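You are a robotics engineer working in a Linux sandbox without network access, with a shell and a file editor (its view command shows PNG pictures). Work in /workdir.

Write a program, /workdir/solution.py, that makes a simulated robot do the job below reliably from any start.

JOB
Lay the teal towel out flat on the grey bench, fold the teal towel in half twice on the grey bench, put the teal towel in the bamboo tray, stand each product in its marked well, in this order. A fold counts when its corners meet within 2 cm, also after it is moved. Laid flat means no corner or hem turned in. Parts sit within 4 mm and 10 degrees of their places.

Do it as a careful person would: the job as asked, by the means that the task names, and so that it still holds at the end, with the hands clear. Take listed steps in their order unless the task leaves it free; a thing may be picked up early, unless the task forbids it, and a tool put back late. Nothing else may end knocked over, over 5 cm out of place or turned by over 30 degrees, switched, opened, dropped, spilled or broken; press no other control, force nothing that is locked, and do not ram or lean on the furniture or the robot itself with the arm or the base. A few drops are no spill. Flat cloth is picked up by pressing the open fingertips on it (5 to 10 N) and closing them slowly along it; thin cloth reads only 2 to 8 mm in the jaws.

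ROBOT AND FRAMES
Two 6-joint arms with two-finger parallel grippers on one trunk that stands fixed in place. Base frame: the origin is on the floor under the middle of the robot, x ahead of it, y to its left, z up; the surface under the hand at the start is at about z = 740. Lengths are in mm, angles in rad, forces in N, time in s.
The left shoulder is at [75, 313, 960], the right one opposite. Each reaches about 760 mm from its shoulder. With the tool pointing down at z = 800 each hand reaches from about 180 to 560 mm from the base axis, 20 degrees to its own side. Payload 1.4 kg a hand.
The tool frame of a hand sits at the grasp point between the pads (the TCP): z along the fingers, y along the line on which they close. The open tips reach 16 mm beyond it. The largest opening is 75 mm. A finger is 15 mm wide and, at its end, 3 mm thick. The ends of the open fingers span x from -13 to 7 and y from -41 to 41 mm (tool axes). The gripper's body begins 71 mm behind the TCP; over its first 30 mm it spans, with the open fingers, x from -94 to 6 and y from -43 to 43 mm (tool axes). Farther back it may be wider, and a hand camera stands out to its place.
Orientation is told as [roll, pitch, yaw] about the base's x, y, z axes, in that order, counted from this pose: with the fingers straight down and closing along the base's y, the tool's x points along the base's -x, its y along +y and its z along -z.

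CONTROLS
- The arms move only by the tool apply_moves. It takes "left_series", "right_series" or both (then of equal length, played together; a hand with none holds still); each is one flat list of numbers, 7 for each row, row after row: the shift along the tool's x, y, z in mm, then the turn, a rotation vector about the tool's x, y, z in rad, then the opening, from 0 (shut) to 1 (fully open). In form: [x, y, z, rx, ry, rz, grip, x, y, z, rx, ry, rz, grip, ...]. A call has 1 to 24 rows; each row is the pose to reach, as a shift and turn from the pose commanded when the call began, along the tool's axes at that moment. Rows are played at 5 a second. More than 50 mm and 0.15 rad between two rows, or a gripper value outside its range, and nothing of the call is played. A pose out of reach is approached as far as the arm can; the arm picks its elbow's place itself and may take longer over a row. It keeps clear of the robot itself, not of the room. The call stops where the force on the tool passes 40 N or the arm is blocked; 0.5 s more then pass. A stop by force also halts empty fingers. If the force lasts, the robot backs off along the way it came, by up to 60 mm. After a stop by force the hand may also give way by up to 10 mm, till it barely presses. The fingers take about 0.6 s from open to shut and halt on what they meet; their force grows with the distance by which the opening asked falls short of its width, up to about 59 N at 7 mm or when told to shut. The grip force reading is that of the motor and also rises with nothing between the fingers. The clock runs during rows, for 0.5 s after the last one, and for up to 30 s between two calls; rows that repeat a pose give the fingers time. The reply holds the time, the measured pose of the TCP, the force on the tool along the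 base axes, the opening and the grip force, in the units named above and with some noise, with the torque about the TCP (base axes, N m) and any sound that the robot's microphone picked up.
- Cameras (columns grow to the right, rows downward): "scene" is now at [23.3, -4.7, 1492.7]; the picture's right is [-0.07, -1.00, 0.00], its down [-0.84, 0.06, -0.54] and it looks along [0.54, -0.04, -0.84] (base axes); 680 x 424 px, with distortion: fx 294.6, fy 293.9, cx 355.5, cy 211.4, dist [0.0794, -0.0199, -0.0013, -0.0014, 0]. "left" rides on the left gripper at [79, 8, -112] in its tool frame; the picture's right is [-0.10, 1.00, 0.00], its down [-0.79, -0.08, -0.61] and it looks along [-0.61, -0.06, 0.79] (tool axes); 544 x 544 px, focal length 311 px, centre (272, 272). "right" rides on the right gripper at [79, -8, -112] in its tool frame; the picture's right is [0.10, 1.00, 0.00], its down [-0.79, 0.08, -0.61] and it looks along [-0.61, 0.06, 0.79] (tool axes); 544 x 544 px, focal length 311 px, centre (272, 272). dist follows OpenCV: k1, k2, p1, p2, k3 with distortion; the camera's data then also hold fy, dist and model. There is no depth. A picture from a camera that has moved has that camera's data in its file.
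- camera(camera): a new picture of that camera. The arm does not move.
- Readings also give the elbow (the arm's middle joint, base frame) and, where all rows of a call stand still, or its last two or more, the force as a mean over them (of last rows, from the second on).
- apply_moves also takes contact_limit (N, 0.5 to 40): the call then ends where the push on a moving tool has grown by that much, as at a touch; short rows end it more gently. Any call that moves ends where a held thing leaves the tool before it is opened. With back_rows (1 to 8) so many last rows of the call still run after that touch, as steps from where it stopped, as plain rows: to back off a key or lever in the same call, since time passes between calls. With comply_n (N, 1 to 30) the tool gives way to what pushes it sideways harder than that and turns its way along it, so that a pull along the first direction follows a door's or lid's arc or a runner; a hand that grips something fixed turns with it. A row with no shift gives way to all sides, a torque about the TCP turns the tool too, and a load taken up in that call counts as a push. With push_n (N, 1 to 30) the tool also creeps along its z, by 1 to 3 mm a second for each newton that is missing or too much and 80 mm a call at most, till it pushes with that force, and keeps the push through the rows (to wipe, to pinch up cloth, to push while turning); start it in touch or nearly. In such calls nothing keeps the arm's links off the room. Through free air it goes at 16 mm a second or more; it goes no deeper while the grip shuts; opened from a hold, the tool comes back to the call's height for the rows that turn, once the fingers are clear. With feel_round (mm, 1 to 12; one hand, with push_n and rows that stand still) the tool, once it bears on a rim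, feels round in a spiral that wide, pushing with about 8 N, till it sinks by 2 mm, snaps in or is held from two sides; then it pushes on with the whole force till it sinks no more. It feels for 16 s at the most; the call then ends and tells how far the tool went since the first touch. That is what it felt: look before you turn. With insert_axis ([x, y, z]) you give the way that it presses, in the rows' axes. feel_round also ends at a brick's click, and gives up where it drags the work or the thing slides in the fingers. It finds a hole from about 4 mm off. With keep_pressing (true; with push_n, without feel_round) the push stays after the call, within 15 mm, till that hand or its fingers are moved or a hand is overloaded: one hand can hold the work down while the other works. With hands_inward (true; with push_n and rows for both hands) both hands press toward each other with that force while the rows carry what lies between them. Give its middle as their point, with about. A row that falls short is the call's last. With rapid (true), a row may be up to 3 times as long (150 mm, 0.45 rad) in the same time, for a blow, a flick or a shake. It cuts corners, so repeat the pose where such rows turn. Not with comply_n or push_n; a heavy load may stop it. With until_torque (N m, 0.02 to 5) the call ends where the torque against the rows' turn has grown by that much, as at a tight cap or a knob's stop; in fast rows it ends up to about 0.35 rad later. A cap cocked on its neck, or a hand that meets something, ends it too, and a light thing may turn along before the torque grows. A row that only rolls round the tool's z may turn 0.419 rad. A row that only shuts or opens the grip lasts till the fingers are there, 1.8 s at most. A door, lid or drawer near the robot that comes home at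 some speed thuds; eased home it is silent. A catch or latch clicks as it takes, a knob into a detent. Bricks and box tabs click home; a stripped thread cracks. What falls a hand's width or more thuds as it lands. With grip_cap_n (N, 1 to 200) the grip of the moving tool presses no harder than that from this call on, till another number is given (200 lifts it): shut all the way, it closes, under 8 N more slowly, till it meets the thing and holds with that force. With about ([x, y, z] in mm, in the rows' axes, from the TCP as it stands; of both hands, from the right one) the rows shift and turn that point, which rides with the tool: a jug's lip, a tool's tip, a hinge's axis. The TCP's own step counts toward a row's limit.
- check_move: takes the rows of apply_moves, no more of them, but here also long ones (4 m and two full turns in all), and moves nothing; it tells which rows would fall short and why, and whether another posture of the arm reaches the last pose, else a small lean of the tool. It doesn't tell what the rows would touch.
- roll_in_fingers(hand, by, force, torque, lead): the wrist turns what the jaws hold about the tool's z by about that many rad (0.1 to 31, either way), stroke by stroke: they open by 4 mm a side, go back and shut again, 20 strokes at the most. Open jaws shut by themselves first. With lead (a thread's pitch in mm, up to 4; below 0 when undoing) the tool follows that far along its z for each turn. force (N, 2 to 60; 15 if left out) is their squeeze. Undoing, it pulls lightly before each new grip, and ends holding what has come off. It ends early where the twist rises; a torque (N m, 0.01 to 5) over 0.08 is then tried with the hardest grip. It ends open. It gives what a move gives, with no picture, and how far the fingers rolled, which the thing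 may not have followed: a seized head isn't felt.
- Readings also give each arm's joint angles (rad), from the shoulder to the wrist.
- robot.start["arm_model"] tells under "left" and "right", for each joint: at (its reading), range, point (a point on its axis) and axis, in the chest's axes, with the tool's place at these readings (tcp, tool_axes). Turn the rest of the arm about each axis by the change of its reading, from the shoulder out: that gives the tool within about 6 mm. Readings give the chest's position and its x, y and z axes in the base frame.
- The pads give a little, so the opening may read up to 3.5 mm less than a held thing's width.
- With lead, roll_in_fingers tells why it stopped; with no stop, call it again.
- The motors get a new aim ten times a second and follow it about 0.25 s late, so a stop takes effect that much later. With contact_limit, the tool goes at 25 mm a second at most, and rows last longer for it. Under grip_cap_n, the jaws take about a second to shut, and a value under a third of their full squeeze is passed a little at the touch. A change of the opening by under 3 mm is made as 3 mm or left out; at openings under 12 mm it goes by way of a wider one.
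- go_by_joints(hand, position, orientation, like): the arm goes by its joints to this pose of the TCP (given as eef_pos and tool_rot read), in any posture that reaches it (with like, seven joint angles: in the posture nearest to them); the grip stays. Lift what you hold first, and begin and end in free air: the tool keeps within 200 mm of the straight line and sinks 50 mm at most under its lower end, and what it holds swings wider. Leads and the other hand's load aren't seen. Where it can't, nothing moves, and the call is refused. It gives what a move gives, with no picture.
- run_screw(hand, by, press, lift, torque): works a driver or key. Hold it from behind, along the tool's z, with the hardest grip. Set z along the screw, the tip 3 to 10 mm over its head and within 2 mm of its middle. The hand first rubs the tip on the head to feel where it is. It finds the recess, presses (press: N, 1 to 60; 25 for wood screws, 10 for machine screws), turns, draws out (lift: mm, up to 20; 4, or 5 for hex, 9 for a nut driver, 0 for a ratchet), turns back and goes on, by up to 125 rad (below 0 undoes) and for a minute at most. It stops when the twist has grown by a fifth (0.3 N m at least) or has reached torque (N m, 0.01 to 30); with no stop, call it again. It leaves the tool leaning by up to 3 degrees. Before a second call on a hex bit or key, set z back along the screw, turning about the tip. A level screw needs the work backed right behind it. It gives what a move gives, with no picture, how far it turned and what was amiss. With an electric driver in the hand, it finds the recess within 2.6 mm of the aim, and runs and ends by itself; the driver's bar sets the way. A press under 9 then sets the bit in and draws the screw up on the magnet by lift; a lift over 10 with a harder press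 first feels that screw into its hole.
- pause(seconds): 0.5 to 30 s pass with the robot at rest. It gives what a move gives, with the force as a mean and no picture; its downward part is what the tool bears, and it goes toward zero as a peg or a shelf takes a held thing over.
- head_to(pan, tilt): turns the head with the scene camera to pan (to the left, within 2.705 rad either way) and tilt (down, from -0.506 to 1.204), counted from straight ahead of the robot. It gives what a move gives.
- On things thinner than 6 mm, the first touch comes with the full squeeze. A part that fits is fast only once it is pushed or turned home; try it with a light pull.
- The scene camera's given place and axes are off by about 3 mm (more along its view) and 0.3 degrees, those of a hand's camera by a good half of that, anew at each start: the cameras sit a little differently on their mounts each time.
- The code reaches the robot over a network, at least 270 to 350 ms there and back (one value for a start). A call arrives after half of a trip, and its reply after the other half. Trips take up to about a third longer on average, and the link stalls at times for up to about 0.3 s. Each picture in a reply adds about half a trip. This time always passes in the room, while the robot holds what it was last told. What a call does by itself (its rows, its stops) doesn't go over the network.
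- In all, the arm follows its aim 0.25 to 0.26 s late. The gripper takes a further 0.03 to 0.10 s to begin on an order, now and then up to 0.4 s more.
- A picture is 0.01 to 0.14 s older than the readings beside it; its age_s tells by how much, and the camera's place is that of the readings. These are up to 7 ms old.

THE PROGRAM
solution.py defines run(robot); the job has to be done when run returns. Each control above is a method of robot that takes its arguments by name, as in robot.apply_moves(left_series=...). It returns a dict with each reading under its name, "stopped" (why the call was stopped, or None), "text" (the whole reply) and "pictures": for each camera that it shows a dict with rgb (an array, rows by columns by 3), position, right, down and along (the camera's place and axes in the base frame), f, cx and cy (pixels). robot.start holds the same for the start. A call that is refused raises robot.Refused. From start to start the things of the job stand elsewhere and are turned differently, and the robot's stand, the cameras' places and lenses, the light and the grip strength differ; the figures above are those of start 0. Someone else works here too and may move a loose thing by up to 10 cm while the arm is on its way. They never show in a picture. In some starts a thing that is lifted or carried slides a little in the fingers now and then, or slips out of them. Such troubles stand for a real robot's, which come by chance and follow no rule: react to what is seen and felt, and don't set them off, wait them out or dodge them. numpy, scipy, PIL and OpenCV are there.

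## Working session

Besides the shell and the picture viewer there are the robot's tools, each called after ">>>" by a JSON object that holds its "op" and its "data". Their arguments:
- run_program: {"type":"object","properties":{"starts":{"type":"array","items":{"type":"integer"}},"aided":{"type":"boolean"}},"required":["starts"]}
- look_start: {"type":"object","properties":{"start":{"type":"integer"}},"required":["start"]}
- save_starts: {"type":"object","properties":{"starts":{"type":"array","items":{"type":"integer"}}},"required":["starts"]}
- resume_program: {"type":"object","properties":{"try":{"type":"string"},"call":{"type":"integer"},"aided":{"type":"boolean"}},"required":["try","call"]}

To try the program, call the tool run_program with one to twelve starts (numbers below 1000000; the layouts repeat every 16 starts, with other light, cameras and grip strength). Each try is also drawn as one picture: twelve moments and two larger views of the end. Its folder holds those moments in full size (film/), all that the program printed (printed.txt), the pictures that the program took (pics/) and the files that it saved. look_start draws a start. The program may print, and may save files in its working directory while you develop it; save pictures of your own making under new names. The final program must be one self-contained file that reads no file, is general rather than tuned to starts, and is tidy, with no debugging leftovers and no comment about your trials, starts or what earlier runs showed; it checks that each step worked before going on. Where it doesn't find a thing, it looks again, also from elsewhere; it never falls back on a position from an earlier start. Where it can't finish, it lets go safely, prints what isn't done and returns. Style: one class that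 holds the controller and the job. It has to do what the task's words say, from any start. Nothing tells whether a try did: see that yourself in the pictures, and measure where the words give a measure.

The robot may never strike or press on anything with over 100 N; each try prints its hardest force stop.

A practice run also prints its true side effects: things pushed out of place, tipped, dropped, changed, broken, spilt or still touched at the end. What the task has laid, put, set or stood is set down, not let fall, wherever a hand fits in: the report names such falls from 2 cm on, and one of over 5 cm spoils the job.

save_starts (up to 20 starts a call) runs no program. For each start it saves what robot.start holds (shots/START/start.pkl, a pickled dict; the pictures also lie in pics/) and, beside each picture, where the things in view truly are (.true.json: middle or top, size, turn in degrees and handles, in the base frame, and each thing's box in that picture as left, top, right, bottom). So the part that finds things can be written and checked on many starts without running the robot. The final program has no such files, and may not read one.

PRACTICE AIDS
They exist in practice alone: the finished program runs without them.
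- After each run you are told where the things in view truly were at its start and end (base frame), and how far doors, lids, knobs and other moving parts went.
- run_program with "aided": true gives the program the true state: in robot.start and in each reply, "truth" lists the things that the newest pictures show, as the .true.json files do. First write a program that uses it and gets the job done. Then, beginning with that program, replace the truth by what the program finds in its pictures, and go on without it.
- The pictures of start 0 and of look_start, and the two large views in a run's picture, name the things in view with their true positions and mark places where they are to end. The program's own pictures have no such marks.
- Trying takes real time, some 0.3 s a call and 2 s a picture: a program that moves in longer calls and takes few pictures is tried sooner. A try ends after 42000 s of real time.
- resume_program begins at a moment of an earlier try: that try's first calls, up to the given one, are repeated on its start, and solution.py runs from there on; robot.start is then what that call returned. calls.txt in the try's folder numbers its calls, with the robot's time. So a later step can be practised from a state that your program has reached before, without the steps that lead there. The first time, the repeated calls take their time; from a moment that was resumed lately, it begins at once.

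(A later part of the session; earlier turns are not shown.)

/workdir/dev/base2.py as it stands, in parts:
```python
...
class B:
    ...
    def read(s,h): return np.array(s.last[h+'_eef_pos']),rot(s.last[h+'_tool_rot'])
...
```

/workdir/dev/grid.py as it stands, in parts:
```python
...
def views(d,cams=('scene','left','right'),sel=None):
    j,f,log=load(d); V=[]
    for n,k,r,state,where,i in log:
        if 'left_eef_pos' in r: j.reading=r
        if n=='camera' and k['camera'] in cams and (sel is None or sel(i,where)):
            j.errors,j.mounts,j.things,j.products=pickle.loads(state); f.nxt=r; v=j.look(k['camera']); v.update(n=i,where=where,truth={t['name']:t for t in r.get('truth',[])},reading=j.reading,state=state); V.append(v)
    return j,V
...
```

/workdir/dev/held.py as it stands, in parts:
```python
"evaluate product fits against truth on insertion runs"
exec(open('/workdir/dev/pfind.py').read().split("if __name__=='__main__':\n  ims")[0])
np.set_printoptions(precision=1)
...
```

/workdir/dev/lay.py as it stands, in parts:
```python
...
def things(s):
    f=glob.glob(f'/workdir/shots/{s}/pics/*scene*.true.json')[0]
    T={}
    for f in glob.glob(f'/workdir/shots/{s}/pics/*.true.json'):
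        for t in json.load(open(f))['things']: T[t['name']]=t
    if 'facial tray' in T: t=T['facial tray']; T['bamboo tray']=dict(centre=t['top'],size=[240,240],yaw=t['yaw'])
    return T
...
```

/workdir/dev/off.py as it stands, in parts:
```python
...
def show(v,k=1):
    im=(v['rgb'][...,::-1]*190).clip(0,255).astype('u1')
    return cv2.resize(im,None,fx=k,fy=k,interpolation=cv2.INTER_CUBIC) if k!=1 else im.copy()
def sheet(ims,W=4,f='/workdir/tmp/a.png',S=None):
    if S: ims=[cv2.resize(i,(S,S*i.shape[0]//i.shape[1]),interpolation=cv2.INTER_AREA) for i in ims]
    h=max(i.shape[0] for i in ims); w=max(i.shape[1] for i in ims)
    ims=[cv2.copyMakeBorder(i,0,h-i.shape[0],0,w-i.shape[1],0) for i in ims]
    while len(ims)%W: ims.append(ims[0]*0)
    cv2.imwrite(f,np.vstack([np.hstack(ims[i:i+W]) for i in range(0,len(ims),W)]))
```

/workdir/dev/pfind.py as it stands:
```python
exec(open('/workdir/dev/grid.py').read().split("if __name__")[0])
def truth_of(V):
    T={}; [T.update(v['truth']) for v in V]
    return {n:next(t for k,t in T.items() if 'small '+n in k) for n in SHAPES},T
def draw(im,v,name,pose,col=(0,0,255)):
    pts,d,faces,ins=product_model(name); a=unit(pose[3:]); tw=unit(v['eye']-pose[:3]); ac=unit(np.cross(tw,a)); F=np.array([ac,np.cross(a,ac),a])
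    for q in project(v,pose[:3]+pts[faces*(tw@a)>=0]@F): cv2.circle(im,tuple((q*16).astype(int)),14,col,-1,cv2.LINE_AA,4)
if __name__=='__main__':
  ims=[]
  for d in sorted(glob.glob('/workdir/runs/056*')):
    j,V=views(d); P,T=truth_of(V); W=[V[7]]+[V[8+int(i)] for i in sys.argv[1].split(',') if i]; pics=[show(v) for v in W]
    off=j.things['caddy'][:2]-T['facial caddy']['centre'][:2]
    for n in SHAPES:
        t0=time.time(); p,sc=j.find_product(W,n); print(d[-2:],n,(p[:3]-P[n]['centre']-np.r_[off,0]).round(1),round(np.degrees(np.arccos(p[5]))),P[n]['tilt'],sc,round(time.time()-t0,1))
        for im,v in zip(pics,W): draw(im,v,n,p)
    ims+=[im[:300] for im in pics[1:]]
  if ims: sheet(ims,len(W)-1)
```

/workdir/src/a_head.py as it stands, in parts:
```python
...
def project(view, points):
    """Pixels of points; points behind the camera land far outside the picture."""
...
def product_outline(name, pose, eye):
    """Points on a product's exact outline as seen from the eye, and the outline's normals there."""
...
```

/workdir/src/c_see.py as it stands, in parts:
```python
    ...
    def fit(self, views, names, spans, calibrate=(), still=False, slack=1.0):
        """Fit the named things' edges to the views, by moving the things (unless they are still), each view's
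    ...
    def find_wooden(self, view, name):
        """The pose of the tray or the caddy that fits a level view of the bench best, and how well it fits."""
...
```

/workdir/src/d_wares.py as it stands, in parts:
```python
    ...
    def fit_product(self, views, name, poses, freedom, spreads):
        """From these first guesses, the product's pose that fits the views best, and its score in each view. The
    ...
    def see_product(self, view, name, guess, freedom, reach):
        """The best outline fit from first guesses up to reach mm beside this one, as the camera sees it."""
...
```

```bash
cd /workdir && grep -n "" runs/058_start0/out.txt | sed -n '/PLAN toner 12/,/done toner 129/p' | cut -c1-210 | head -50
```

```text
129:PLAN toner 12.761665050392349 80 40
130:85 182.9 carry/travel/pick l tips [482.4 206.8 844.6] err [-0.  -0.4  4.5] [-0.2  0.2  0.1] F [0.4, 0.8, 1.5] gap 45.8
131:86 cam left look/sight/pick
132:SIGHT toner [-0.2 -0.2  2.1 -0.  -0.  -0. ] 0.64
133:87 184.7 pick/stand_products l tips [482.9 206.5 843.6] err [ 0.6 -0.5  5.4] [-0.3  0.1  0.1] F [1.8, -0.3, 2.3] gap 45.8
134:88 187.0 shift/lower/pick l tips [482.4 207.6 784. ] err [0.7 0.1 2.2] [-0.3 -0.   0.1] F [4.6, -3.3, -0.8] gap 45.8
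135:89 cam left look/sight/pick
136:SIGHT toner [ 0.   1.1  0.3  0.  -0.  -0. ] 0.55
137:90 190.3 pick/stand_products/_run_code l tips [482.3 207.9 783.4] err [0.6 0.4 1.6] [ 0. -0.  0.] F [1.7, -0.3, 1.4] gap 26.6
138:91 193.0 shift/pick/stand_products l tips [480.5 206.9 834.6] err [-1.1 -0.7 -7.1] [-0.1  0.4  0. ] F [0.0, 0.2, 0.2] gap 18.5
139:     >> ['stopped in row 6 (left hand): the held thing left the tool; the commanded pose is now the measured one']
140:92 196.7 carry/travel/place l tips [641.4 241.6 840.5] err [-0.5 -1.2  1.9] [0.1 0.3 0.1] F [-0.4, 0.1, 0.5] gap 18.5
141:93 cam left look/approach/place
142:HELD [ 1.7  1.1 -2.2 -0.  -0.   0. ] 0.28
143:NOTE toner foot [-4.4 -5.1 46.6] true [-1.4 -3.2  2. ] ERR [-2.9 -1.8 44.6] tilt 0.2 1 held [5.4 1.1 2.4] 0.76 [-0.   0.  -0.9] [-0.2 -0.1  0. ] [658.2 210.   38. ]
144:94 199.2 shift/lower/approach l tips [655.8 249.9 833. ] err [ 8.9  1.9 20.5] [ 0.1 -2.5  0.2] F [-0.8, 0.0, 2.7] gap 18.5
145:95 202.1 carry/travel/place l tips [647.1 240.8 840.7] err [-0.2 -1.5  2.7] [0.2 0.1 0.1] F [0.8, 1.0, 0.9] gap 18.5
146:96 cam left look/approach/place
147:HELD [ 3.   0.2 -2.   0.   0.  -0. ] 0.38
148:NOTE toner foot [-2.7 -2.6 46.6] true [-3.4 -2.2  3. ] ERR [ 0.6 -0.2 43.6] tilt 0.3 10 held [8.3 1.3 0.4] 0.66 [-0.   0.  -1.1] [-0.2 -0.2  0. ] [657.4 210.1  38. ]
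149:97 204.6 shift/lower/approach l tips [661.1 242.8 832.4] err [10.4 -2.  20.3] [-0.1 -3.2  0.1] F [3.2, 0.0, 4.3] gap 18.5
150:98 207.5 carry/travel/place l tips [648.4 245.7 840.9] err [-1.6  2.5  2.6] [0.4 0.2 0.2] F [-9.7, 1.2, 0.0] gap 18.5
151:99 cam left look/approach/place
152:HELD [11.7 -1.5  6.9  0.  -0.  -0. ] 0.27
153:NOTE toner foot [-6.   3.  34.5] true [-8.4  1.8  5. ] ERR [ 2.5  0.9 29.5] tilt 0.4 20 held [20.1 -0.2  7.3] 0.71 [ 0.  -0.  -0.4] [-0.2 -0.1  0. ] [657.6 207.2  37.8]
154:100 209.8 shift/lower/approach l tips [659.5 241.7 833.6] err [1.6 1.2 9.5] [ 0.2 -0.7 -0.1] F [-2.1, 0.5, 1.1] gap 18.5
155:101 211.1 shift/lower/approach l tips [665.3 243.2 831.4] err [11.1  1.2 13.8] [ 0.2 -2.7  0.1] F [5.8, -0.3, 3.0] gap 18.5
156:102 212.6 shift/lower/approach l tips [660.9 243.5 832.5] err [18.   1.5 18.5] [-0.2 -4.6  0.4] F [5.2, 0.3, 2.1] gap 18.5
157:103 216.8 carry/travel/place l tips [645.7 220.9 851.1] err [-3.  -1.6  0.1] [0.2 0.7 0.2] F [-11.5, -0.4, -1.8] gap 18.5
158:104 cam left look/approach/place
159:HELD [ 0.4  1.8  0.5 -0.2 -0.   0.2] 0.29
160:105 221.8 carry/travel/place l tips [650.8 241.8 857.8] err [-1.7  0.3  0.1] [-0.   0.8 -0.3] F [-0.1, 0.3, 1.4] gap 18.5
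161:106 cam left look/approach/place
162:HELD [-1.5 -1.   3.4 -0.1 -0.   0.1] 0.4
163:107 225.2 carry/travel/place l tips [643.2 240.7 860.4] err [-1.6  0.1  0.2] [ 0.   0.4 -0.1] F [-0.4, 0.0, 1.0] gap 18.5
164:108 cam left look/approach/place
165:HELD [-0.6 -0.4  1.  -0.  -0.   0. ] 0.49
166:NOTE toner foot [-0.7  0.8 45.1] true [ 2.6  0.8 19. ] ERR [-2.8 -0.6 26.1] tilt 1.1 2 held [18.4  0.3 12.2] 0.62 [-0.   0.  -0.5] [-0.3 -0.2 -0. ] [656.2 208.   38.3]
167:109 227.7 shift/lower/approach l tips [645.5 239.6 841.2] err [-0.4  1.3  5.9] [-0.  -0.2 -0. ] F [0.1, 1.6, 2.9] gap 18.5
168:110 228.9 shift/lower/approach l tips [646.8 240.  841.3] err [ 2.6  2.8 11.4] [ 0.1 -1.3  0.5] F [-0.7, 1.3, 2.3] gap 18.5
169:111 230.2 shift/lower/approach l tips [646.  239.8 841.2] err [ 5.9  4.1 16.8] [ 0.1 -2.2  0.9] F [-0.9, 1.5, 4.0] gap 18.5
170:112 233.1 carry/travel/place l tips [642.4 240.9 858.5] err [-0.8  0.4 -1.6] [0.3 0.7 0.3] F [-0.5, 0.8, 0.1] gap 18.5
171:113 cam left look/approach/place
172:HELD [ 0.6  0.3 -1.  -0.  -0.   0. ] 0.39
173:NOTE toner foot [-3.1 -1.  43.2] true [-1.4 -1.2 17. ] ERR [-0.8 -0.7 26.2] tilt 1.9 2 held [19.   0.6 11.1] 0.6 [-0.  -0.  -0.4] [-0.2 -0.2 -0. ] [656.2 210.5  38.4]
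174:114 235.6 shift/lower/approach l tips [645.9 242.4 833.2] err [-3.8  0.1 -3.5] [0.3 1.1 0.2] F [-2.4, -0.2, 0.7] gap 18.5
175:115 236.8 shift/lower/approach l tips [649.6 242.2 833.3] err [-3.5 -0.3 -3.5] [0.4 1.1 0.1] F [-3.0, 0.4, -0.4] gap 18.5
176:116 cam left look/approach/place
177:HELD [-0.3 -0.2 -0.8 -0.   0.   0. ] 0.39
178:NOTE toner foot [ 3.  -0.1 18. ] true [ 4.6 -0.2 -8. ] ERR [-0.4 -0.9 26. ] tilt 2.2 4 held [18.9  0.5 10.8] 0.68 [-0. -0. -1.] [-0.2 -0.3 -0. ] [656.7 210.8  38.4]
```

```bash
cd /workdir && grep -n "" runs/058_start10/out.txt | sed -n '/PLAN serum -2/,/PLAN serum -5.87/p' | cut -c1-200 | head -30;  grep -n "" runs/058_start13/out.txt | sed -n '/PLAN cream 12/,/PLAN eye gel 0.67/p' | cut -c1-200 | head -20; grep -E "cam left look/sight" runs/058_start10/out.txt | head -8;  grep -E "cam left look/view_from" runs/058_start13/out.txt | head -9
```

```text
72:PLAN serum -2.221581227730042 0 55
73:48 111.1 carry/travel/pick l tips [451.9 380.  839.3] err [2.2 0.7 3.4] [ 0.4 -0.2 -0.7] F [-5.9, -2.6, 2.2] gap 42.0
74:49 112.5 carry/travel/pick l tips [451.2 381.1 779.7] err [1.3 1.7 3.7] [ 0.3 -0.4 -0.4] F [0.2, 0.2, 0.0] gap 42.0
75:50 cam left look/sight/pick
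76:SIGHT serum [-5.5  2.4 -6.3  0.  -0.   0. ] 0.35
77:51 114.1 pick/stand_products l tips [443.7 381.9 765.4] err [-0.4 -0.1  1. ] [-0.5  0.1 -0.3] F [2.1, 1.2, -0.8] gap 42.0
78:52 115.8 shift/lower/pick l tips [444.8 382.2 742.6] err [0.1 0.  4.1] [-0.3 -0.3 -0.1] F [-2.4, -1.8, 1.9] gap 42.0
79:53 117.0 shift/lower/pick l tips [444.8 382.4 742.5] err [0.6 0.4 7.1] [-0.3 -0.3 -0.1] F [-2.0, -1.4, 2.2] gap 42.0
80:54 118.2 shift/lower/pick l tips [444.9 382.2 742.3] err [ 1.2  0.5 10. ] [-0.3 -0.3 -0.1] F [-0.2, -0.2, 3.0] gap 42.0
81:55 119.5 shift/lower/pick l tips [445.  382.5 742.3] err [ 2.   0.9 12.7] [-0.4 -0.3 -0.1] F [-1.5, -0.1, 5.0] gap 42.0
82:56 120.7 shift/lower/pick l tips [445.9 382.3 741.8] err [ 3.5  1.2 14.9] [-0.5 -0.4  0.1] F [3.4, 3.6, 4.3] gap 42.0
83:57 121.9 shift/lower/pick l tips [445.8 382.  741.5] err [ 4.7  1.4 16.7] [-1.3 -0.8  0.6] F [2.3, 3.7, 5.7] gap 41.6
84:58 123.1 shift/lower/pick l tips [445.6 382.3 741.6] err [ 5.7  1.9 18.5] [-1.8 -1.   1. ] F [3.2, 2.8, 6.3] gap 41.6
85:59 cam left look/sight/pick
86:SIGHT serum [ 0.2 -1.7 -0.5  0.  -0.   0. ] 0.31
87:==== MARK done serum 59 123.1 227
88:60 125.2 carry/rise/stand_products l tips [446.2 381.5 810.5] err [ 0.5 -0.5 -1.2] [-0.8 -0.2  0.2] F [-4.5, -3.3, -0.4] gap 42.0
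89:61 130.2 carry/travel/park l tips [260.6 468.1 943.6] err [ 0.7 -1.9 -0.4] [-0.2  0.2 -0.2] F [1.7, 0.5, 0.8] gap 42.0
90:62 cam scene look/overlook/survey
91:63 136.8 carry/travel/view_from l tips [442.9 324.4 898. ] err [-0.5  0.   1.5] [-0.3 -0.3  0.1] F [-2.0, 0.5, 0.4] gap 74.9
92:64 cam left look/view_from/survey_products
93:65 141.8 carry/travel/view_from l tips [426.1 384.1 879.9] err [ 1.4 -0.1  3.7] [ 0.1 -0.2 -0.2] F [-5.0, -1.9, -0.9] gap 74.9
94:66 cam left look/view_from/survey_products
95:FOUND cleanser [-1.5  1.  -3.1] 4 0 [0.22, 0.16, 0.42]
96:67 147.4 carry/travel/view_from l tips [632.2 158.3 911. ] err [1.9 0.7 1.7] [ 0.1 -0.5 -0.3] F [-3.4, -0.1, -0.7] gap 74.9
97:68 cam left look/view_from/survey_products
98:FOUND toner [ 1.8  0.3 -2.1] 7 0 [0.28, 0.0, 0.26, 0.43]
99:FOUND serum [-2.3  3.6 -3.3] 90 90 [0.06, 0.38, 0.42, 0.0]
100:69 154.8 carry/travel/view_from l tips [417.4 156.1 879.1] err [0.8 1.3 2.9] [-0.3  0.1 -0. ] F [0.2, 0.6, 0.7] gap 74.9
101:70 cam left look/view_from/survey_products
74:PLAN cream 12.89303510678783 -120 40
75:50 122.7 carry/travel/pick l tips [378.2 476.8 801.7] err [0.8 1.1 3.1] [ 0.2 -0.4 -0.2] F [-0.6, 0.8, 1.3] gap 53.8
76:51 cam left look/sight/pick
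77:SIGHT cream [-0.9 -1.3 -2.5 -0.   0.  -0. ] 0.23
78:==== MARK done cream 51 122.7 218
79:52 124.8 carry/rise/stand_products l tips [378.4 475.1 869. ] err [ 0.2 -1.7 -2.6] [-0.1  0.  -0.2] F [1.1, 0.2, -3.4] gap 53.8
80:53 128.6 carry/travel/park l tips [261.  470.2 944.3] err [0.9 0.2 0.3] [ 0.2 -0.4  0.4] F [-0.9, -0.5, -1.2] gap 53.8
81:54 cam scene look/overlook/survey
82:55 134.5 carry/travel/view_from l tips [401.7 191.3 896.1] err [ 0.9  1.  -2.1] [-0.4 -0.3  0. ] F [-0.3, 0.0, 0.3] gap 74.8
83:56 cam left look/view_from/survey_products
84:57 138.8 carry/travel/view_from l tips [437.3 324.5 920.5] err [ 1.1 -0.8 -0.4] [ 0.3 -0.   0.3] F [-0.1, -0.1, -0.1] gap 74.8
85:58 cam left look/view_from/survey_products
86:FOUND cleanser [-3.6  5.  -2.1] 0 0 [0.16, 0.34, 0.3]
87:FOUND toner [-3.6  4.  -2. ] 0 0 [0.18, 0.4, 0.46]
88:59 145.1 carry/travel/view_from l tips [475.9 444.7 888.9] err [0.9 0.8 3.1] [ 0.6 -0.1  0.1] F [-0.1, -0.5, 0.4] gap 74.8
89:60 cam left look/view_from/survey_products
90:FOUND serum [-4.2  5.5 -1.8] 1 0 [0.02, 0.12, 0.34, 0.27]
91:FOUND mask [-6.3  6.1  5. ] 37 0 [0.41, 0.39, 0.01, 0.27]
92:61 155.3 carry/travel/view_from l tips [386.2 445.2 895.7] err [ 0.3 -0.2 -0.2] [-0.3 -0.2 -0.2] F [-7.2, -1.8, -2.2] gap 74.8
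93:62 156.7 carry/travel/view_from l tips [383.2 445.6 894.9] err [1.2 0.2 2. ] [-0.  -0.2 -0.4] F [-1.1, 0.3, 0.2] gap 74.8
28 cam left look/sight/pick
31 cam left look/sight/pick
50 cam left look/sight/pick
59 cam left look/sight/pick
75 cam left look/sight/pick
84 cam left look/sight/pick
98 cam left look/sight/pick
124 cam left look/sight/pick
16 cam left look/view_from/survey_products
18 cam left look/view_from/survey_products
20 cam left look/view_from/survey_products
22 cam left look/view_from/survey_products
24 cam left look/view_from/survey_products
26 cam left look/view_from/survey_products
28 cam left look/view_from/survey_products
30 cam left look/view_from/survey_products
56 cam left look/view_from/survey_products
```

```bash
cd /workdir && cat > dev/v1.py <<'E'
exec(open('/workdir/dev/pfind.py').read().split("if __name__=='__main__':\n  ims")[0])
ims=[]
for d,N in ((10,(50,59,18)),(13,(51,28,30))):
    j,V=views(f'/workdir/runs/058_start{d}',('left',),lambda i,w:i in N)
    for v in V:
        im=show(v); cv2.putText(im,f"{d} #{v['n']}",(4,530),0,.9,(0,0,200),2); ims.append(im)
        print(d,v['n'],[(k,t['centre'],t.get('tilt')) for k,t in v['truth'].items() if 'cream' in k or 'serum' in k])
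sheet(ims,3,S=500)
E
python3 dev/v1.py
```

```text
10 18 [('small serum bottle', [452.0, 385.0, 752.0], 90), ('small cream jar', [399.0, 306.0, 768.0], 0)]
10 50 [('small serum bottle', [452.0, 385.0, 752.0], 90), ('small cream jar', [399.0, 306.0, 768.0], 0)]
10 59 [('small serum bottle', [452.0, 385.0, 752.0], 90), ('small cream jar', [399.0, 306.0, 768.0], 0)]
13 28 [('small serum bottle', [471.0, 407.0, 781.0], 0), ('small cream jar', [373.0, 459.0, 764.0], 18)]
13 30 [('small serum bottle', [471.0, 407.0, 781.0], 0), ('small cream jar', [373.0, 459.0, 764.0], 18)]
13 51 [('small serum bottle', [471.0, 407.0, 781.0], 0), ('small cream jar', [373.0, 459.0, 764.0], 18)]
```

View /workdir/tmp/a.png

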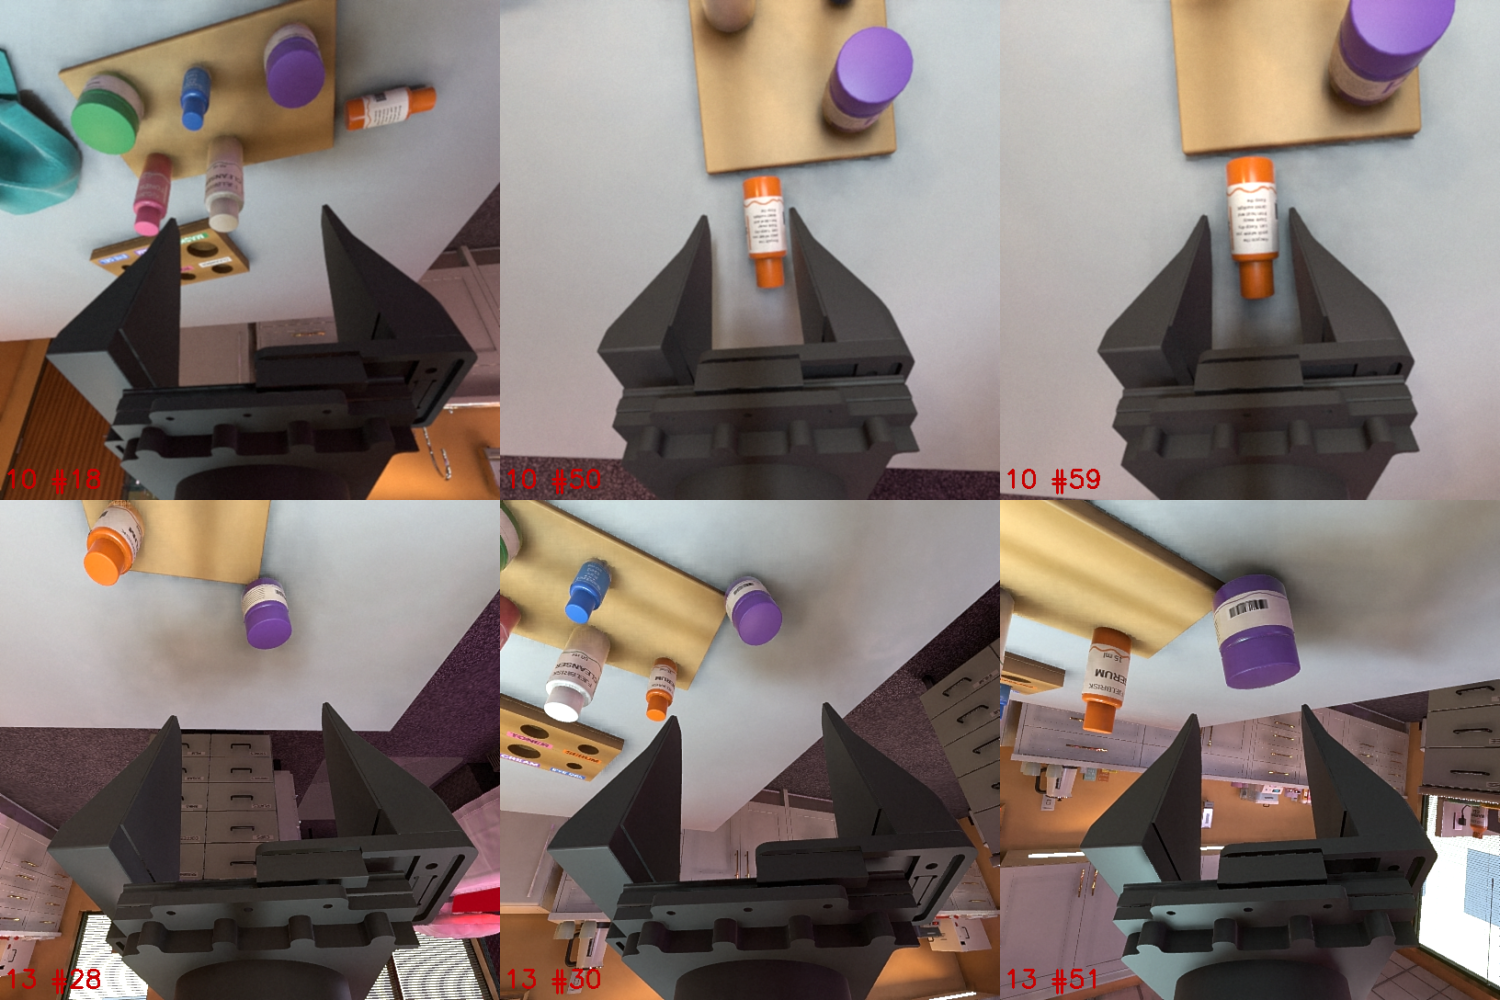

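```bash
cd /workdir && cat > dev/v2.py <<'E'
exec(open('/workdir/dev/pfind.py').read().split("if __name__=='__main__':\n  ims")[0])
def outl(im,v,name,pose,col):
    for q in project(v,product_outline(name,pose,v['eye'])[0]): cv2.circle(im,tuple((q*16).astype(int)),14,col,-1,cv2.LINE_AA,4)
ims=[]
for d,name,N in ((13,'cream',(51,)),(5,'cream',None),(10,'serum',(50,59)),(5,'cleanser',None)):
    L=open(f'/workdir/runs/058_start{d}/out.txt').read().split('\n')
    if N is None: N=[int(L[i-1].split()[0]) for i,l in enumerate(L) if l.startswith('SIGHT '+name)][:2 if name=='cleanser' else 1]
    j,V=views(f'/workdir/runs/058_start{d}',('left',),lambda i,w:i in N)
    for v in V:
        j.errors,j.mounts,j.things,j.products=pickle.loads(v['state']); g=j.products[name]; im=show(v); outl(im,v,name,g,(0,0,255))
        t=truth_of([v])[0][name] if 0 else next(t for k,t in v['truth'].items() if name in k)
        fr=np.diag([5]*3+[0.005 if g[5]==1 else 0.1]*3)
        p,s=j.see_product(v,name,g,fr,(12,12)); outl(im,v,name,p,(0,255,0)); print(d,name,v['n'],g,'->',p,round(s,2),t['centre'],t['tilt'])
        if g[5]<1:
          t0=time.time(); ch=np.random.default_rng(0)
          p,s=j.fit_product([v],name,g+ch.normal(0,1,(3000,6))*[6,6,6,.12,.12,.12],np.diag([1]*3+[.04]*3),(2.5,1.2)); print('  stoch',p,s,time.time()-t0)
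          p,s=j.see_product(v,name,p,fr,(0,0)); outl(im,v,name,p,(255,0,0)); print('  ref',p,s)
        ims.append(im[:380,60:480])
sheet(ims,3,S=500)
E
python3 dev/v2.py
```

```text
13 cream 51 [369.22 469.42 764.86  -0.2    0.08   0.98] -> [368.28 468.08 762.38  -0.21   0.1    0.97] 0.23 [373.0, 459.0, 764.0] 18
  stoch [366.05 466.52 763.89  -0.13   0.28   0.95] [0.43] 0.1972339153289795
  ref [365.69 466.27 764.47  -0.12   0.27   0.96] 0.5321100917431193
5 cream 63 [424.71 292.26 767.27   0.     0.     1.  ] -> [418.79 286.86 761.95   0.     0.     1.  ] 0.2 [470.0, 253.0, 768.0] 0
10 serum 50 [449.42 385.41 752.12  -0.07   1.     0.  ] -> [443.9  387.8  745.83  -0.06   1.     0.04] 0.35 [452.0, 385.0, 752.0] 90
  stoch [444.32 387.24 754.61  -0.04   0.98  -0.2 ] [0.44] 0.17252683639526367
  ref [443.89 388.05 746.22  -0.06   1.    -0.07] 0.31343283582089554
10 serum 59 [443.9  387.8  745.83  -0.06   1.     0.04] -> [443.83 390.65 746.26  -0.07   0.99   0.09] 0.29 [452.0, 385.0, 752.0] 90
  stoch [443.57 387.1  753.92   0.01   0.97  -0.24] [0.38] 0.16946077346801758
  ref [443.11 387.23 751.92  -0.02   0.98  -0.2 ] 0.3308270676691729
5 cleanser 28 [481.8  214.47 791.7    0.     0.     1.  ] -> [481.19 214.71 793.75   0.     0.     1.  ] 0.34 [485.0, 214.0, 792.0] 0
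5 cleanser 31 [481.19 214.71 793.75   0.     0.     1.  ] -> [480.32 214.43 792.98  -0.     0.     1.  ] 0.44 [485.0, 214.0, 792.0] 0
```

View /workdir/tmp/a.png

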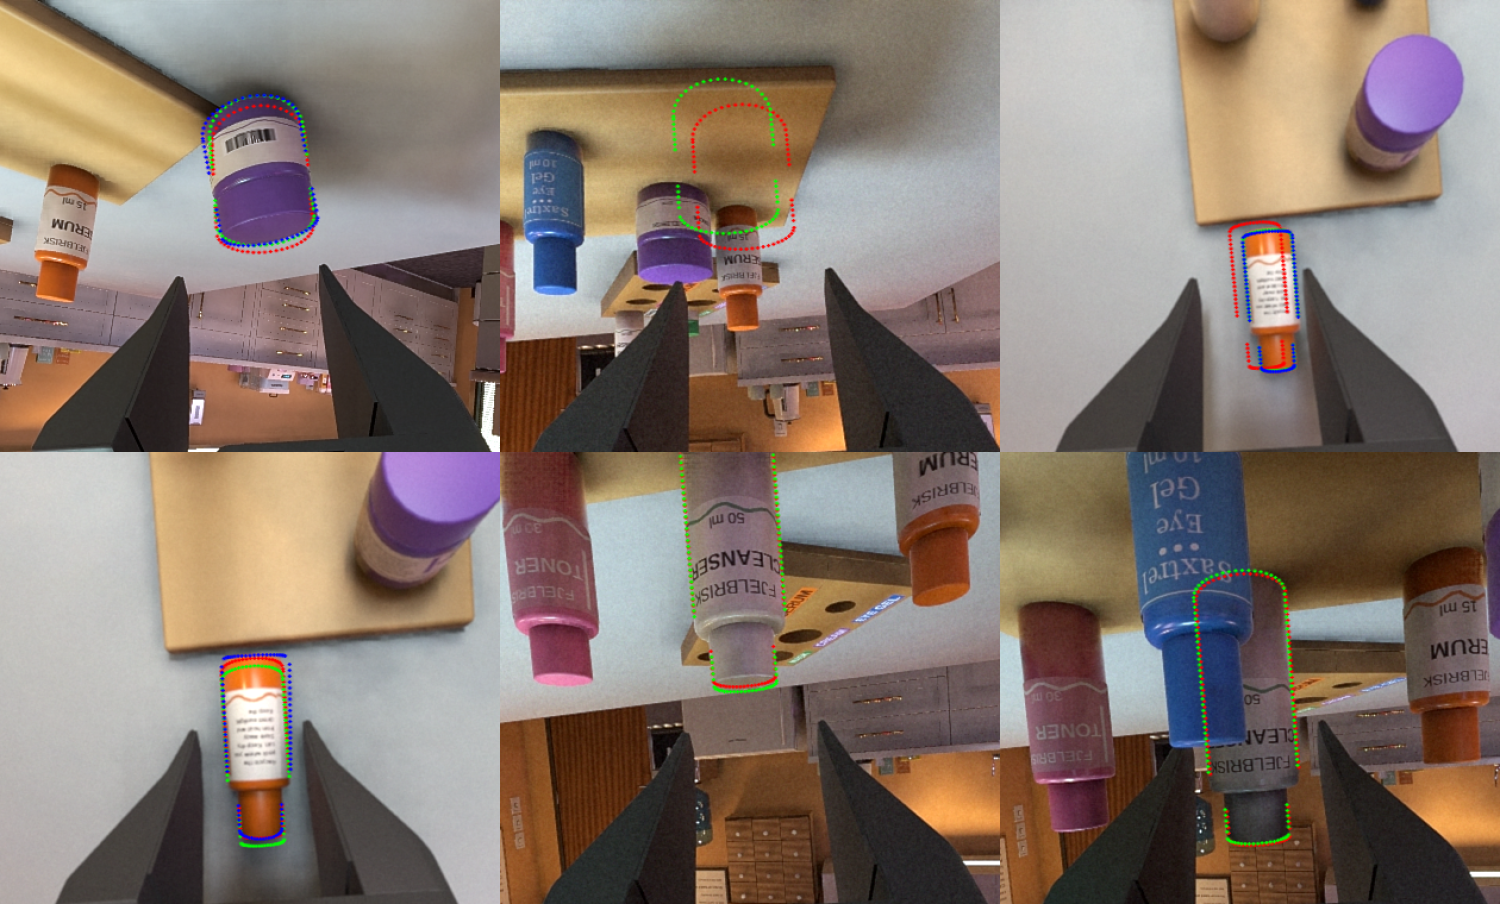

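```bash
cd /workdir && cat > dev/v3.py <<'E'
exec(open('/workdir/dev/pfind.py').read().split("if __name__=='__main__':\n  ims")[0])
ims=[]
for d in (0,3,4,5,6,9,10,13):
    j,V=views(f'/workdir/runs/058_start{d}',('scene',))
    for v in [V[2],V[-1]]+([V[3]] if len(V)>4 else []):
        j.errors,j.mounts,j.things,j.products=pickle.loads(v['state']); t=v['truth']['facial caddy']
        p,s=j.find_wooden(v,'caddy'); sh=j.fit([v],['caddy'],(4,4,2))
        print(d,v['n'],p,round(s,2),t['centre'][:2],t['yaw'],'local',j.things['caddy'],sh,'tray',round(j.find_wooden(v,'tray')[1],2))
    v=V[-1]; c=project(v,v['truth']['facial caddy']['centre']).astype(int); ims.append(cv2.resize(show(v)[c[1]-50:c[1]+45,c[0]-60:c[0]+60],None,fx=3,fy=3,interpolation=cv2.INTER_CUBIC))
sheet(ims,4)
E
python3 dev/v3.py
```

```text
0 14 [652.5 205.   40. ] 0.56 [657.0, 210.0] 38.0 local [656.39 207.32  37.99] [0.93] tray 0.71
0 556 [652.5 205.   35. ] 0.35 [657.0, 210.0] 38.0 local [655.58 207.27  37.96] [0.72] tray 0.71
0 132 [652.5 205.   35. ] 0.39 [657.0, 210.0] 38.0 local [655.79 207.44  37.93] [0.77] tray 0.71
3 14 [637.5 125.  230. ] 0.49 [641.0, 126.0] -130.0 local [638.45 124.57 230.3 ] [0.95] tray 0.64
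3 863 [422.5 265.  275. ] 0.36 [650.0, 125.0] -132.0 local [648.04 123.59 227.64] [0.66] tray 0.64
3 200 [422.5 265.  275. ] 0.36 [648.0, 124.0] -132.0 local [646.78 123.23 228.08] [0.67] tray 0.64
4 14 [645. 180. 170.] 0.57 [647.0, 181.0] 169.0 local [646.6  180.24 169.79] [0.95] tray 0.63
4 147 [640. 180. 170.] 0.3 [647.0, 181.0] 169.0 local [645.86 180.14 169.6 ] [0.59] tray 0.62
4 35 [645. 180. 170.] 0.57 [647.0, 181.0] 169.0 local [646.89 180.36 169.73] [0.94] tray 0.62
5 14 [675. 195. 145.] 0.47 [677.0, 196.0] 147.0 local [675.41 192.89 146.88] [0.92] tray 0.64
5 158 [432.5 212.5 260. ] 0.27 [678.0, 195.0] 147.0 local [676.02 192.71 146.5 ] [0.51] tray 0.64
5 66 [675.  192.5 145. ] 0.37 [677.0, 196.0] 147.0 local [675.87 192.95 146.78] [0.74] tray 0.64
6 14 [652.5 150.  155. ] 0.51 [656.0, 152.0] 155.0 local [655.26 149.81 155.27] [0.91] tray 0.74
6 201 [420.  237.5 260. ] 0.3 [657.0, 151.0] 155.0 local [423.44 238.13 260.85] [0.33] tray 0.74
6 154 [420.  237.5 260. ] 0.3 [657.0, 151.0] 155.0 local [655.31 149.3  155.11] [0.56] tray 0.74
9 14 [637.5 102.5 355. ] 0.51 [637.0, 105.0] -6.0 local [637.49 102.76 353.64] [0.93] tray 0.68
9 375 [632.5 102.5 355. ] 0.33 [638.0, 105.0] -6.0 local [638.05 102.94 353.79] [0.65] tray 0.68
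9 135 [632.5 102.5 355. ] 0.33 [638.0, 105.0] -6.0 local [638.1  102.92 353.76] [0.64] tray 0.68
10 14 [662.5 122.5 285. ] 0.51 [663.0, 120.0] -77.0 local [662.98 121.07 283.  ] [0.93] tray 0.57
10 476 [665. 120. 285.] 0.35 [666.0, 119.0] -76.0 local [666.57 119.69 283.68] [0.71] tray 0.58
10 62 [662.5 122.5 285. ] 0.47 [663.0, 120.0] -77.0 local [663.12 121.08 282.98] [0.88] tray 0.58
13 14 [662.5 260.   70. ] 0.49 [668.0, 263.0] 71.0 local [664.29 261.74  71.26] [0.89] tray 0.77
13 813 [410.  332.5 265. ] 0.31 [672.0, 261.0] 71.0 local [432.95 331.45  85.16] [0.3] tray 0.77
13 54 [662.5 260.   70. ] 0.44 [669.0, 263.0] 71.0 local [665.28 261.56  70.94] [0.85] tray 0.77
```

View /workdir/tmp/a.png

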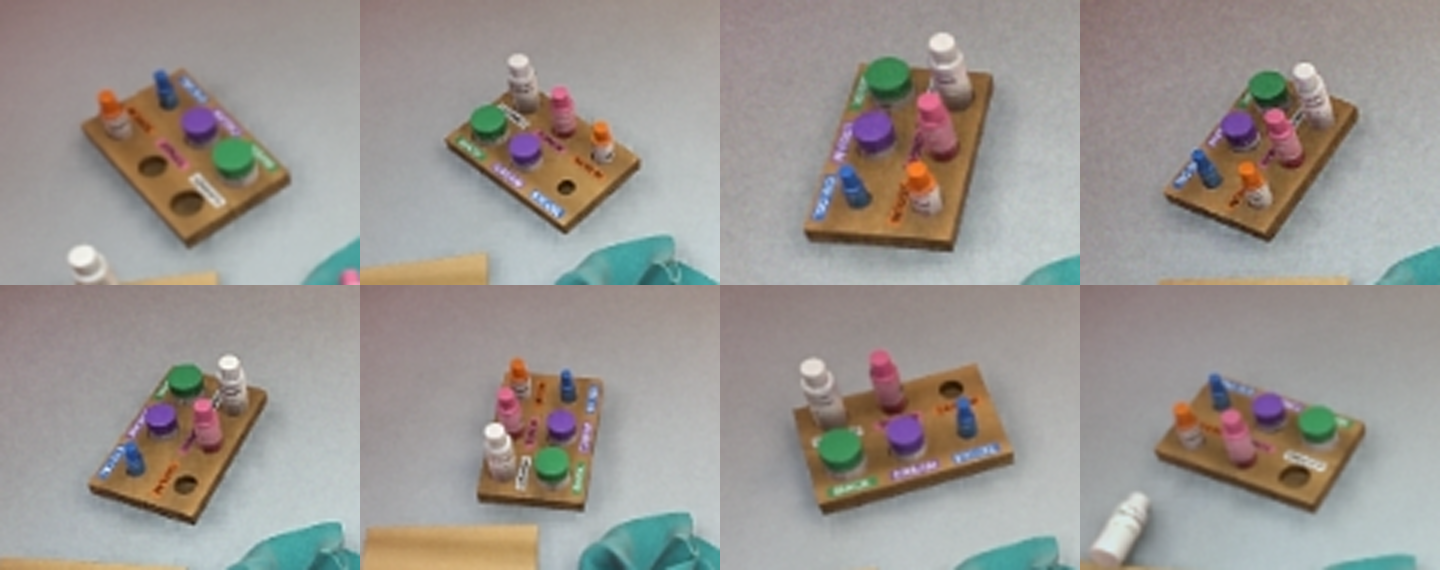

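```bash
cd /workdir && grep -E "PLAN|SIGHT|DEPTH|FOUND" runs/058_start4/out.txt | cut -c1-110 | head -18; grep -E "PLAN|FOUND" runs/058_start10/out.txt | cut -c1-110 | sed -n '26,36p'; grep -E "HELD|NOTE|DEPTH|PLUNGE" runs/058_start3/out.txt | grep -A14 -m1 "NOTE cleanser" | cut -c1-200
```

```text
FOUND cleanser [261.7 -31.4 -40.2] 87 0 [0.09, 0.16, 0.34, 0.08, 0.26, 0.38, 0.21]
FOUND toner [-2.2 -1.3  0. ] 0 0 [0.39, 0.47, 0.42, 0.4, 0.09, 0.0, 0.0]
FOUND serum [-2.1 -1.3 -2. ] 1 0 [0.23, 0.22, 0.39, 0.41, 0.0, 0.0, 0.0]
FOUND mask [-1.3 -1.2  1.3] 3 0 [0.56, 0.05, 0.45, 0.19, 0.0, 0.0, 0.0]
FOUND cream [-2.1 -0.9 -0.4] 1 0 [0.56, 0.44, 0.49, 0.35, 0.0, 0.0, 0.0]
FOUND eye gel [-2.6 -1.4 -0.4] 1 0 [0.41, 0.51, 0.56, 0.3, 0.0, 0.0, 0.0]
PLAN cleanser -99.0 -180 -130
FOUND cleanser [-2.  -0.6 -1.1] 0 0 [0.39, 0.41, 0.37]
FOUND toner [-2.1 -1.6  0.4] 1 0 [0.4, 0.28, 0.45]
FOUND serum [-3.3 -1.4 -0.8] 1 0 [0.21, 0.09, 0.27, 0.23]
FOUND mask [-2.2 -0.8  1.4] 2 0 [0.56, 0.0, 0.38, 0.22]
FOUND cream [-2.3 -1.3 -0.1] 0 0 [0.57, 0.51, 0.08, 0.37]
FOUND eye gel [-2.5 -1.3 -0.7] 1 0 [0.43, 0.42, 0.48, 0.43]
PLAN mask 2.6565997307208526 20 45
SIGHT mask [ 0.8 -1.2 -0.6 -0.  -0.  -0. ] 0.54
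SIGHT mask [-0.6 -0.1 -0.2 -0.  -0.  -0. ] 0.54
DEPTH 12.538315579985351
PLAN cleanser 12.388234214608554 0 55
FOUND mask [-1.9 -0.5 -1. ] 2 0 [0.55, 0.0, 0.0, 0.0, 0.0, 0.4, 0.11, 0.4]
FOUND cream [-0.7  1.6 -4. ] 5 0 [0.53, 0.2, 0.42, 0.0, 0.0, 0.09, 0.0, 0.41]
FOUND eye gel [-1.4 -0.  -4.8] 1 0 [0.41, 0.0, 0.49, 0.0, 0.0, 0.38, 0.19, 0.43]
PLAN eye gel 12.925035964089131 20 45
PLAN cream 12.953482056212053 0 45
PLAN mask 13.081768714288279 20 35
PLAN cleanser -99.0 -180 -130
FOUND cleanser [-3.2  0.6 -1.3] 1 0 [0.27, 0.01, 0.33, 0.22]
FOUND toner [-3.2 -0.1  2.3] 7 0 [0.27, 0.0, 0.0, 0.25, 0.37]
FOUND serum [-3.5  3.  -0.5] 89 90 [0.04, 0.39, 0.49, 0.0, 0.0]
FOUND mask [-0.3  0.9 -1.6] 10 0 [0.5, 0.0, 0.26, 0.12, 0.28]
NOTE cleanser foot [-8.1  1.1 43.1] true [-7.5  0.6 43. ] ERR [-0.   0.   0.1] tilt 0.9 2 held [16.1 -1.6  6. ] 0.96 [-0.  -0.   0.6] [0.  0.2 0. ] [632.3 126.5 229.5]
HELD [-2.4  0.5 -0.6 -0.   0.   0. ] 0.42
NOTE cleanser foot [-1.2 -1.7 12.5] true [-0.5 -1.4 14. ] ERR [ 0.3 -0.8 -1.5] tilt 1.6 2 held [14.9 -1.3  5.8] 0.92 [ 0.  -0.  -0.4] [0.1 0.3 0. ] [633.8 128.3 229.4]
PLUNGE [ 0.5  0.6 -1. ] 2
DEPTH 3.892623312516548
HELD [-1.1  0.5  0.  -0.  -0.   0. ] 0.48
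NOTE cleanser foot [-4.6  2.5 45.5] true [-3.5  2.6 46. ] ERR [-0.9 -0.5 -0.5] tilt 0.6 1 held [13.7 -0.8  5.8] 0.96 [ 0.  0. -0.] [ 0.   0.2 -0. ] [637.1 127.8 228.8]
HELD [ 0.1 -0.4 -0.7 -0.   0.   0. ] 0.43
NOTE cleanser foot [-1.3  2.6 11.1] true [ 0.5  1.6 11. ] ERR [-0.7  0.2  0.1] tilt 1.9 3 held [13.8 -1.   5.5] 0.79 [-0.  -0.  -0.7] [0.2 0.3 0. ] [636.6 125.2 228.4]
PLUNGE [ 1.5 -1.4  1. ] 2
DEPTH 2.275524184026608
HELD [ 0.2 -0.  -0.2 -0.   0.   0. ] 0.49
NOTE cleanser foot [-8.2 -0.7 41.6] true [-6.9 -1.2 42. ] ERR [-0.6 -0.1 -0.4] tilt 1.3 2 held [14.  -1.   5.2] 0.98 [0. 0. 0.] [0.1 0.4 0. ] [639.4 127.  228.1]
HELD [-0.3  0.1  0.4 -0.   0.   0. ] 0.43
NOTE cleanser foot [-3.5  4.   7.7] true [0.1 2.8 7. ] ERR [-2.2  0.4  0.7] tilt 2.1 3 held [13.9 -1.   5.4] 0.67 [-0.  -0.  -1.7] [0.2 0.  0. ] [642.5 124.2 227.6]
```

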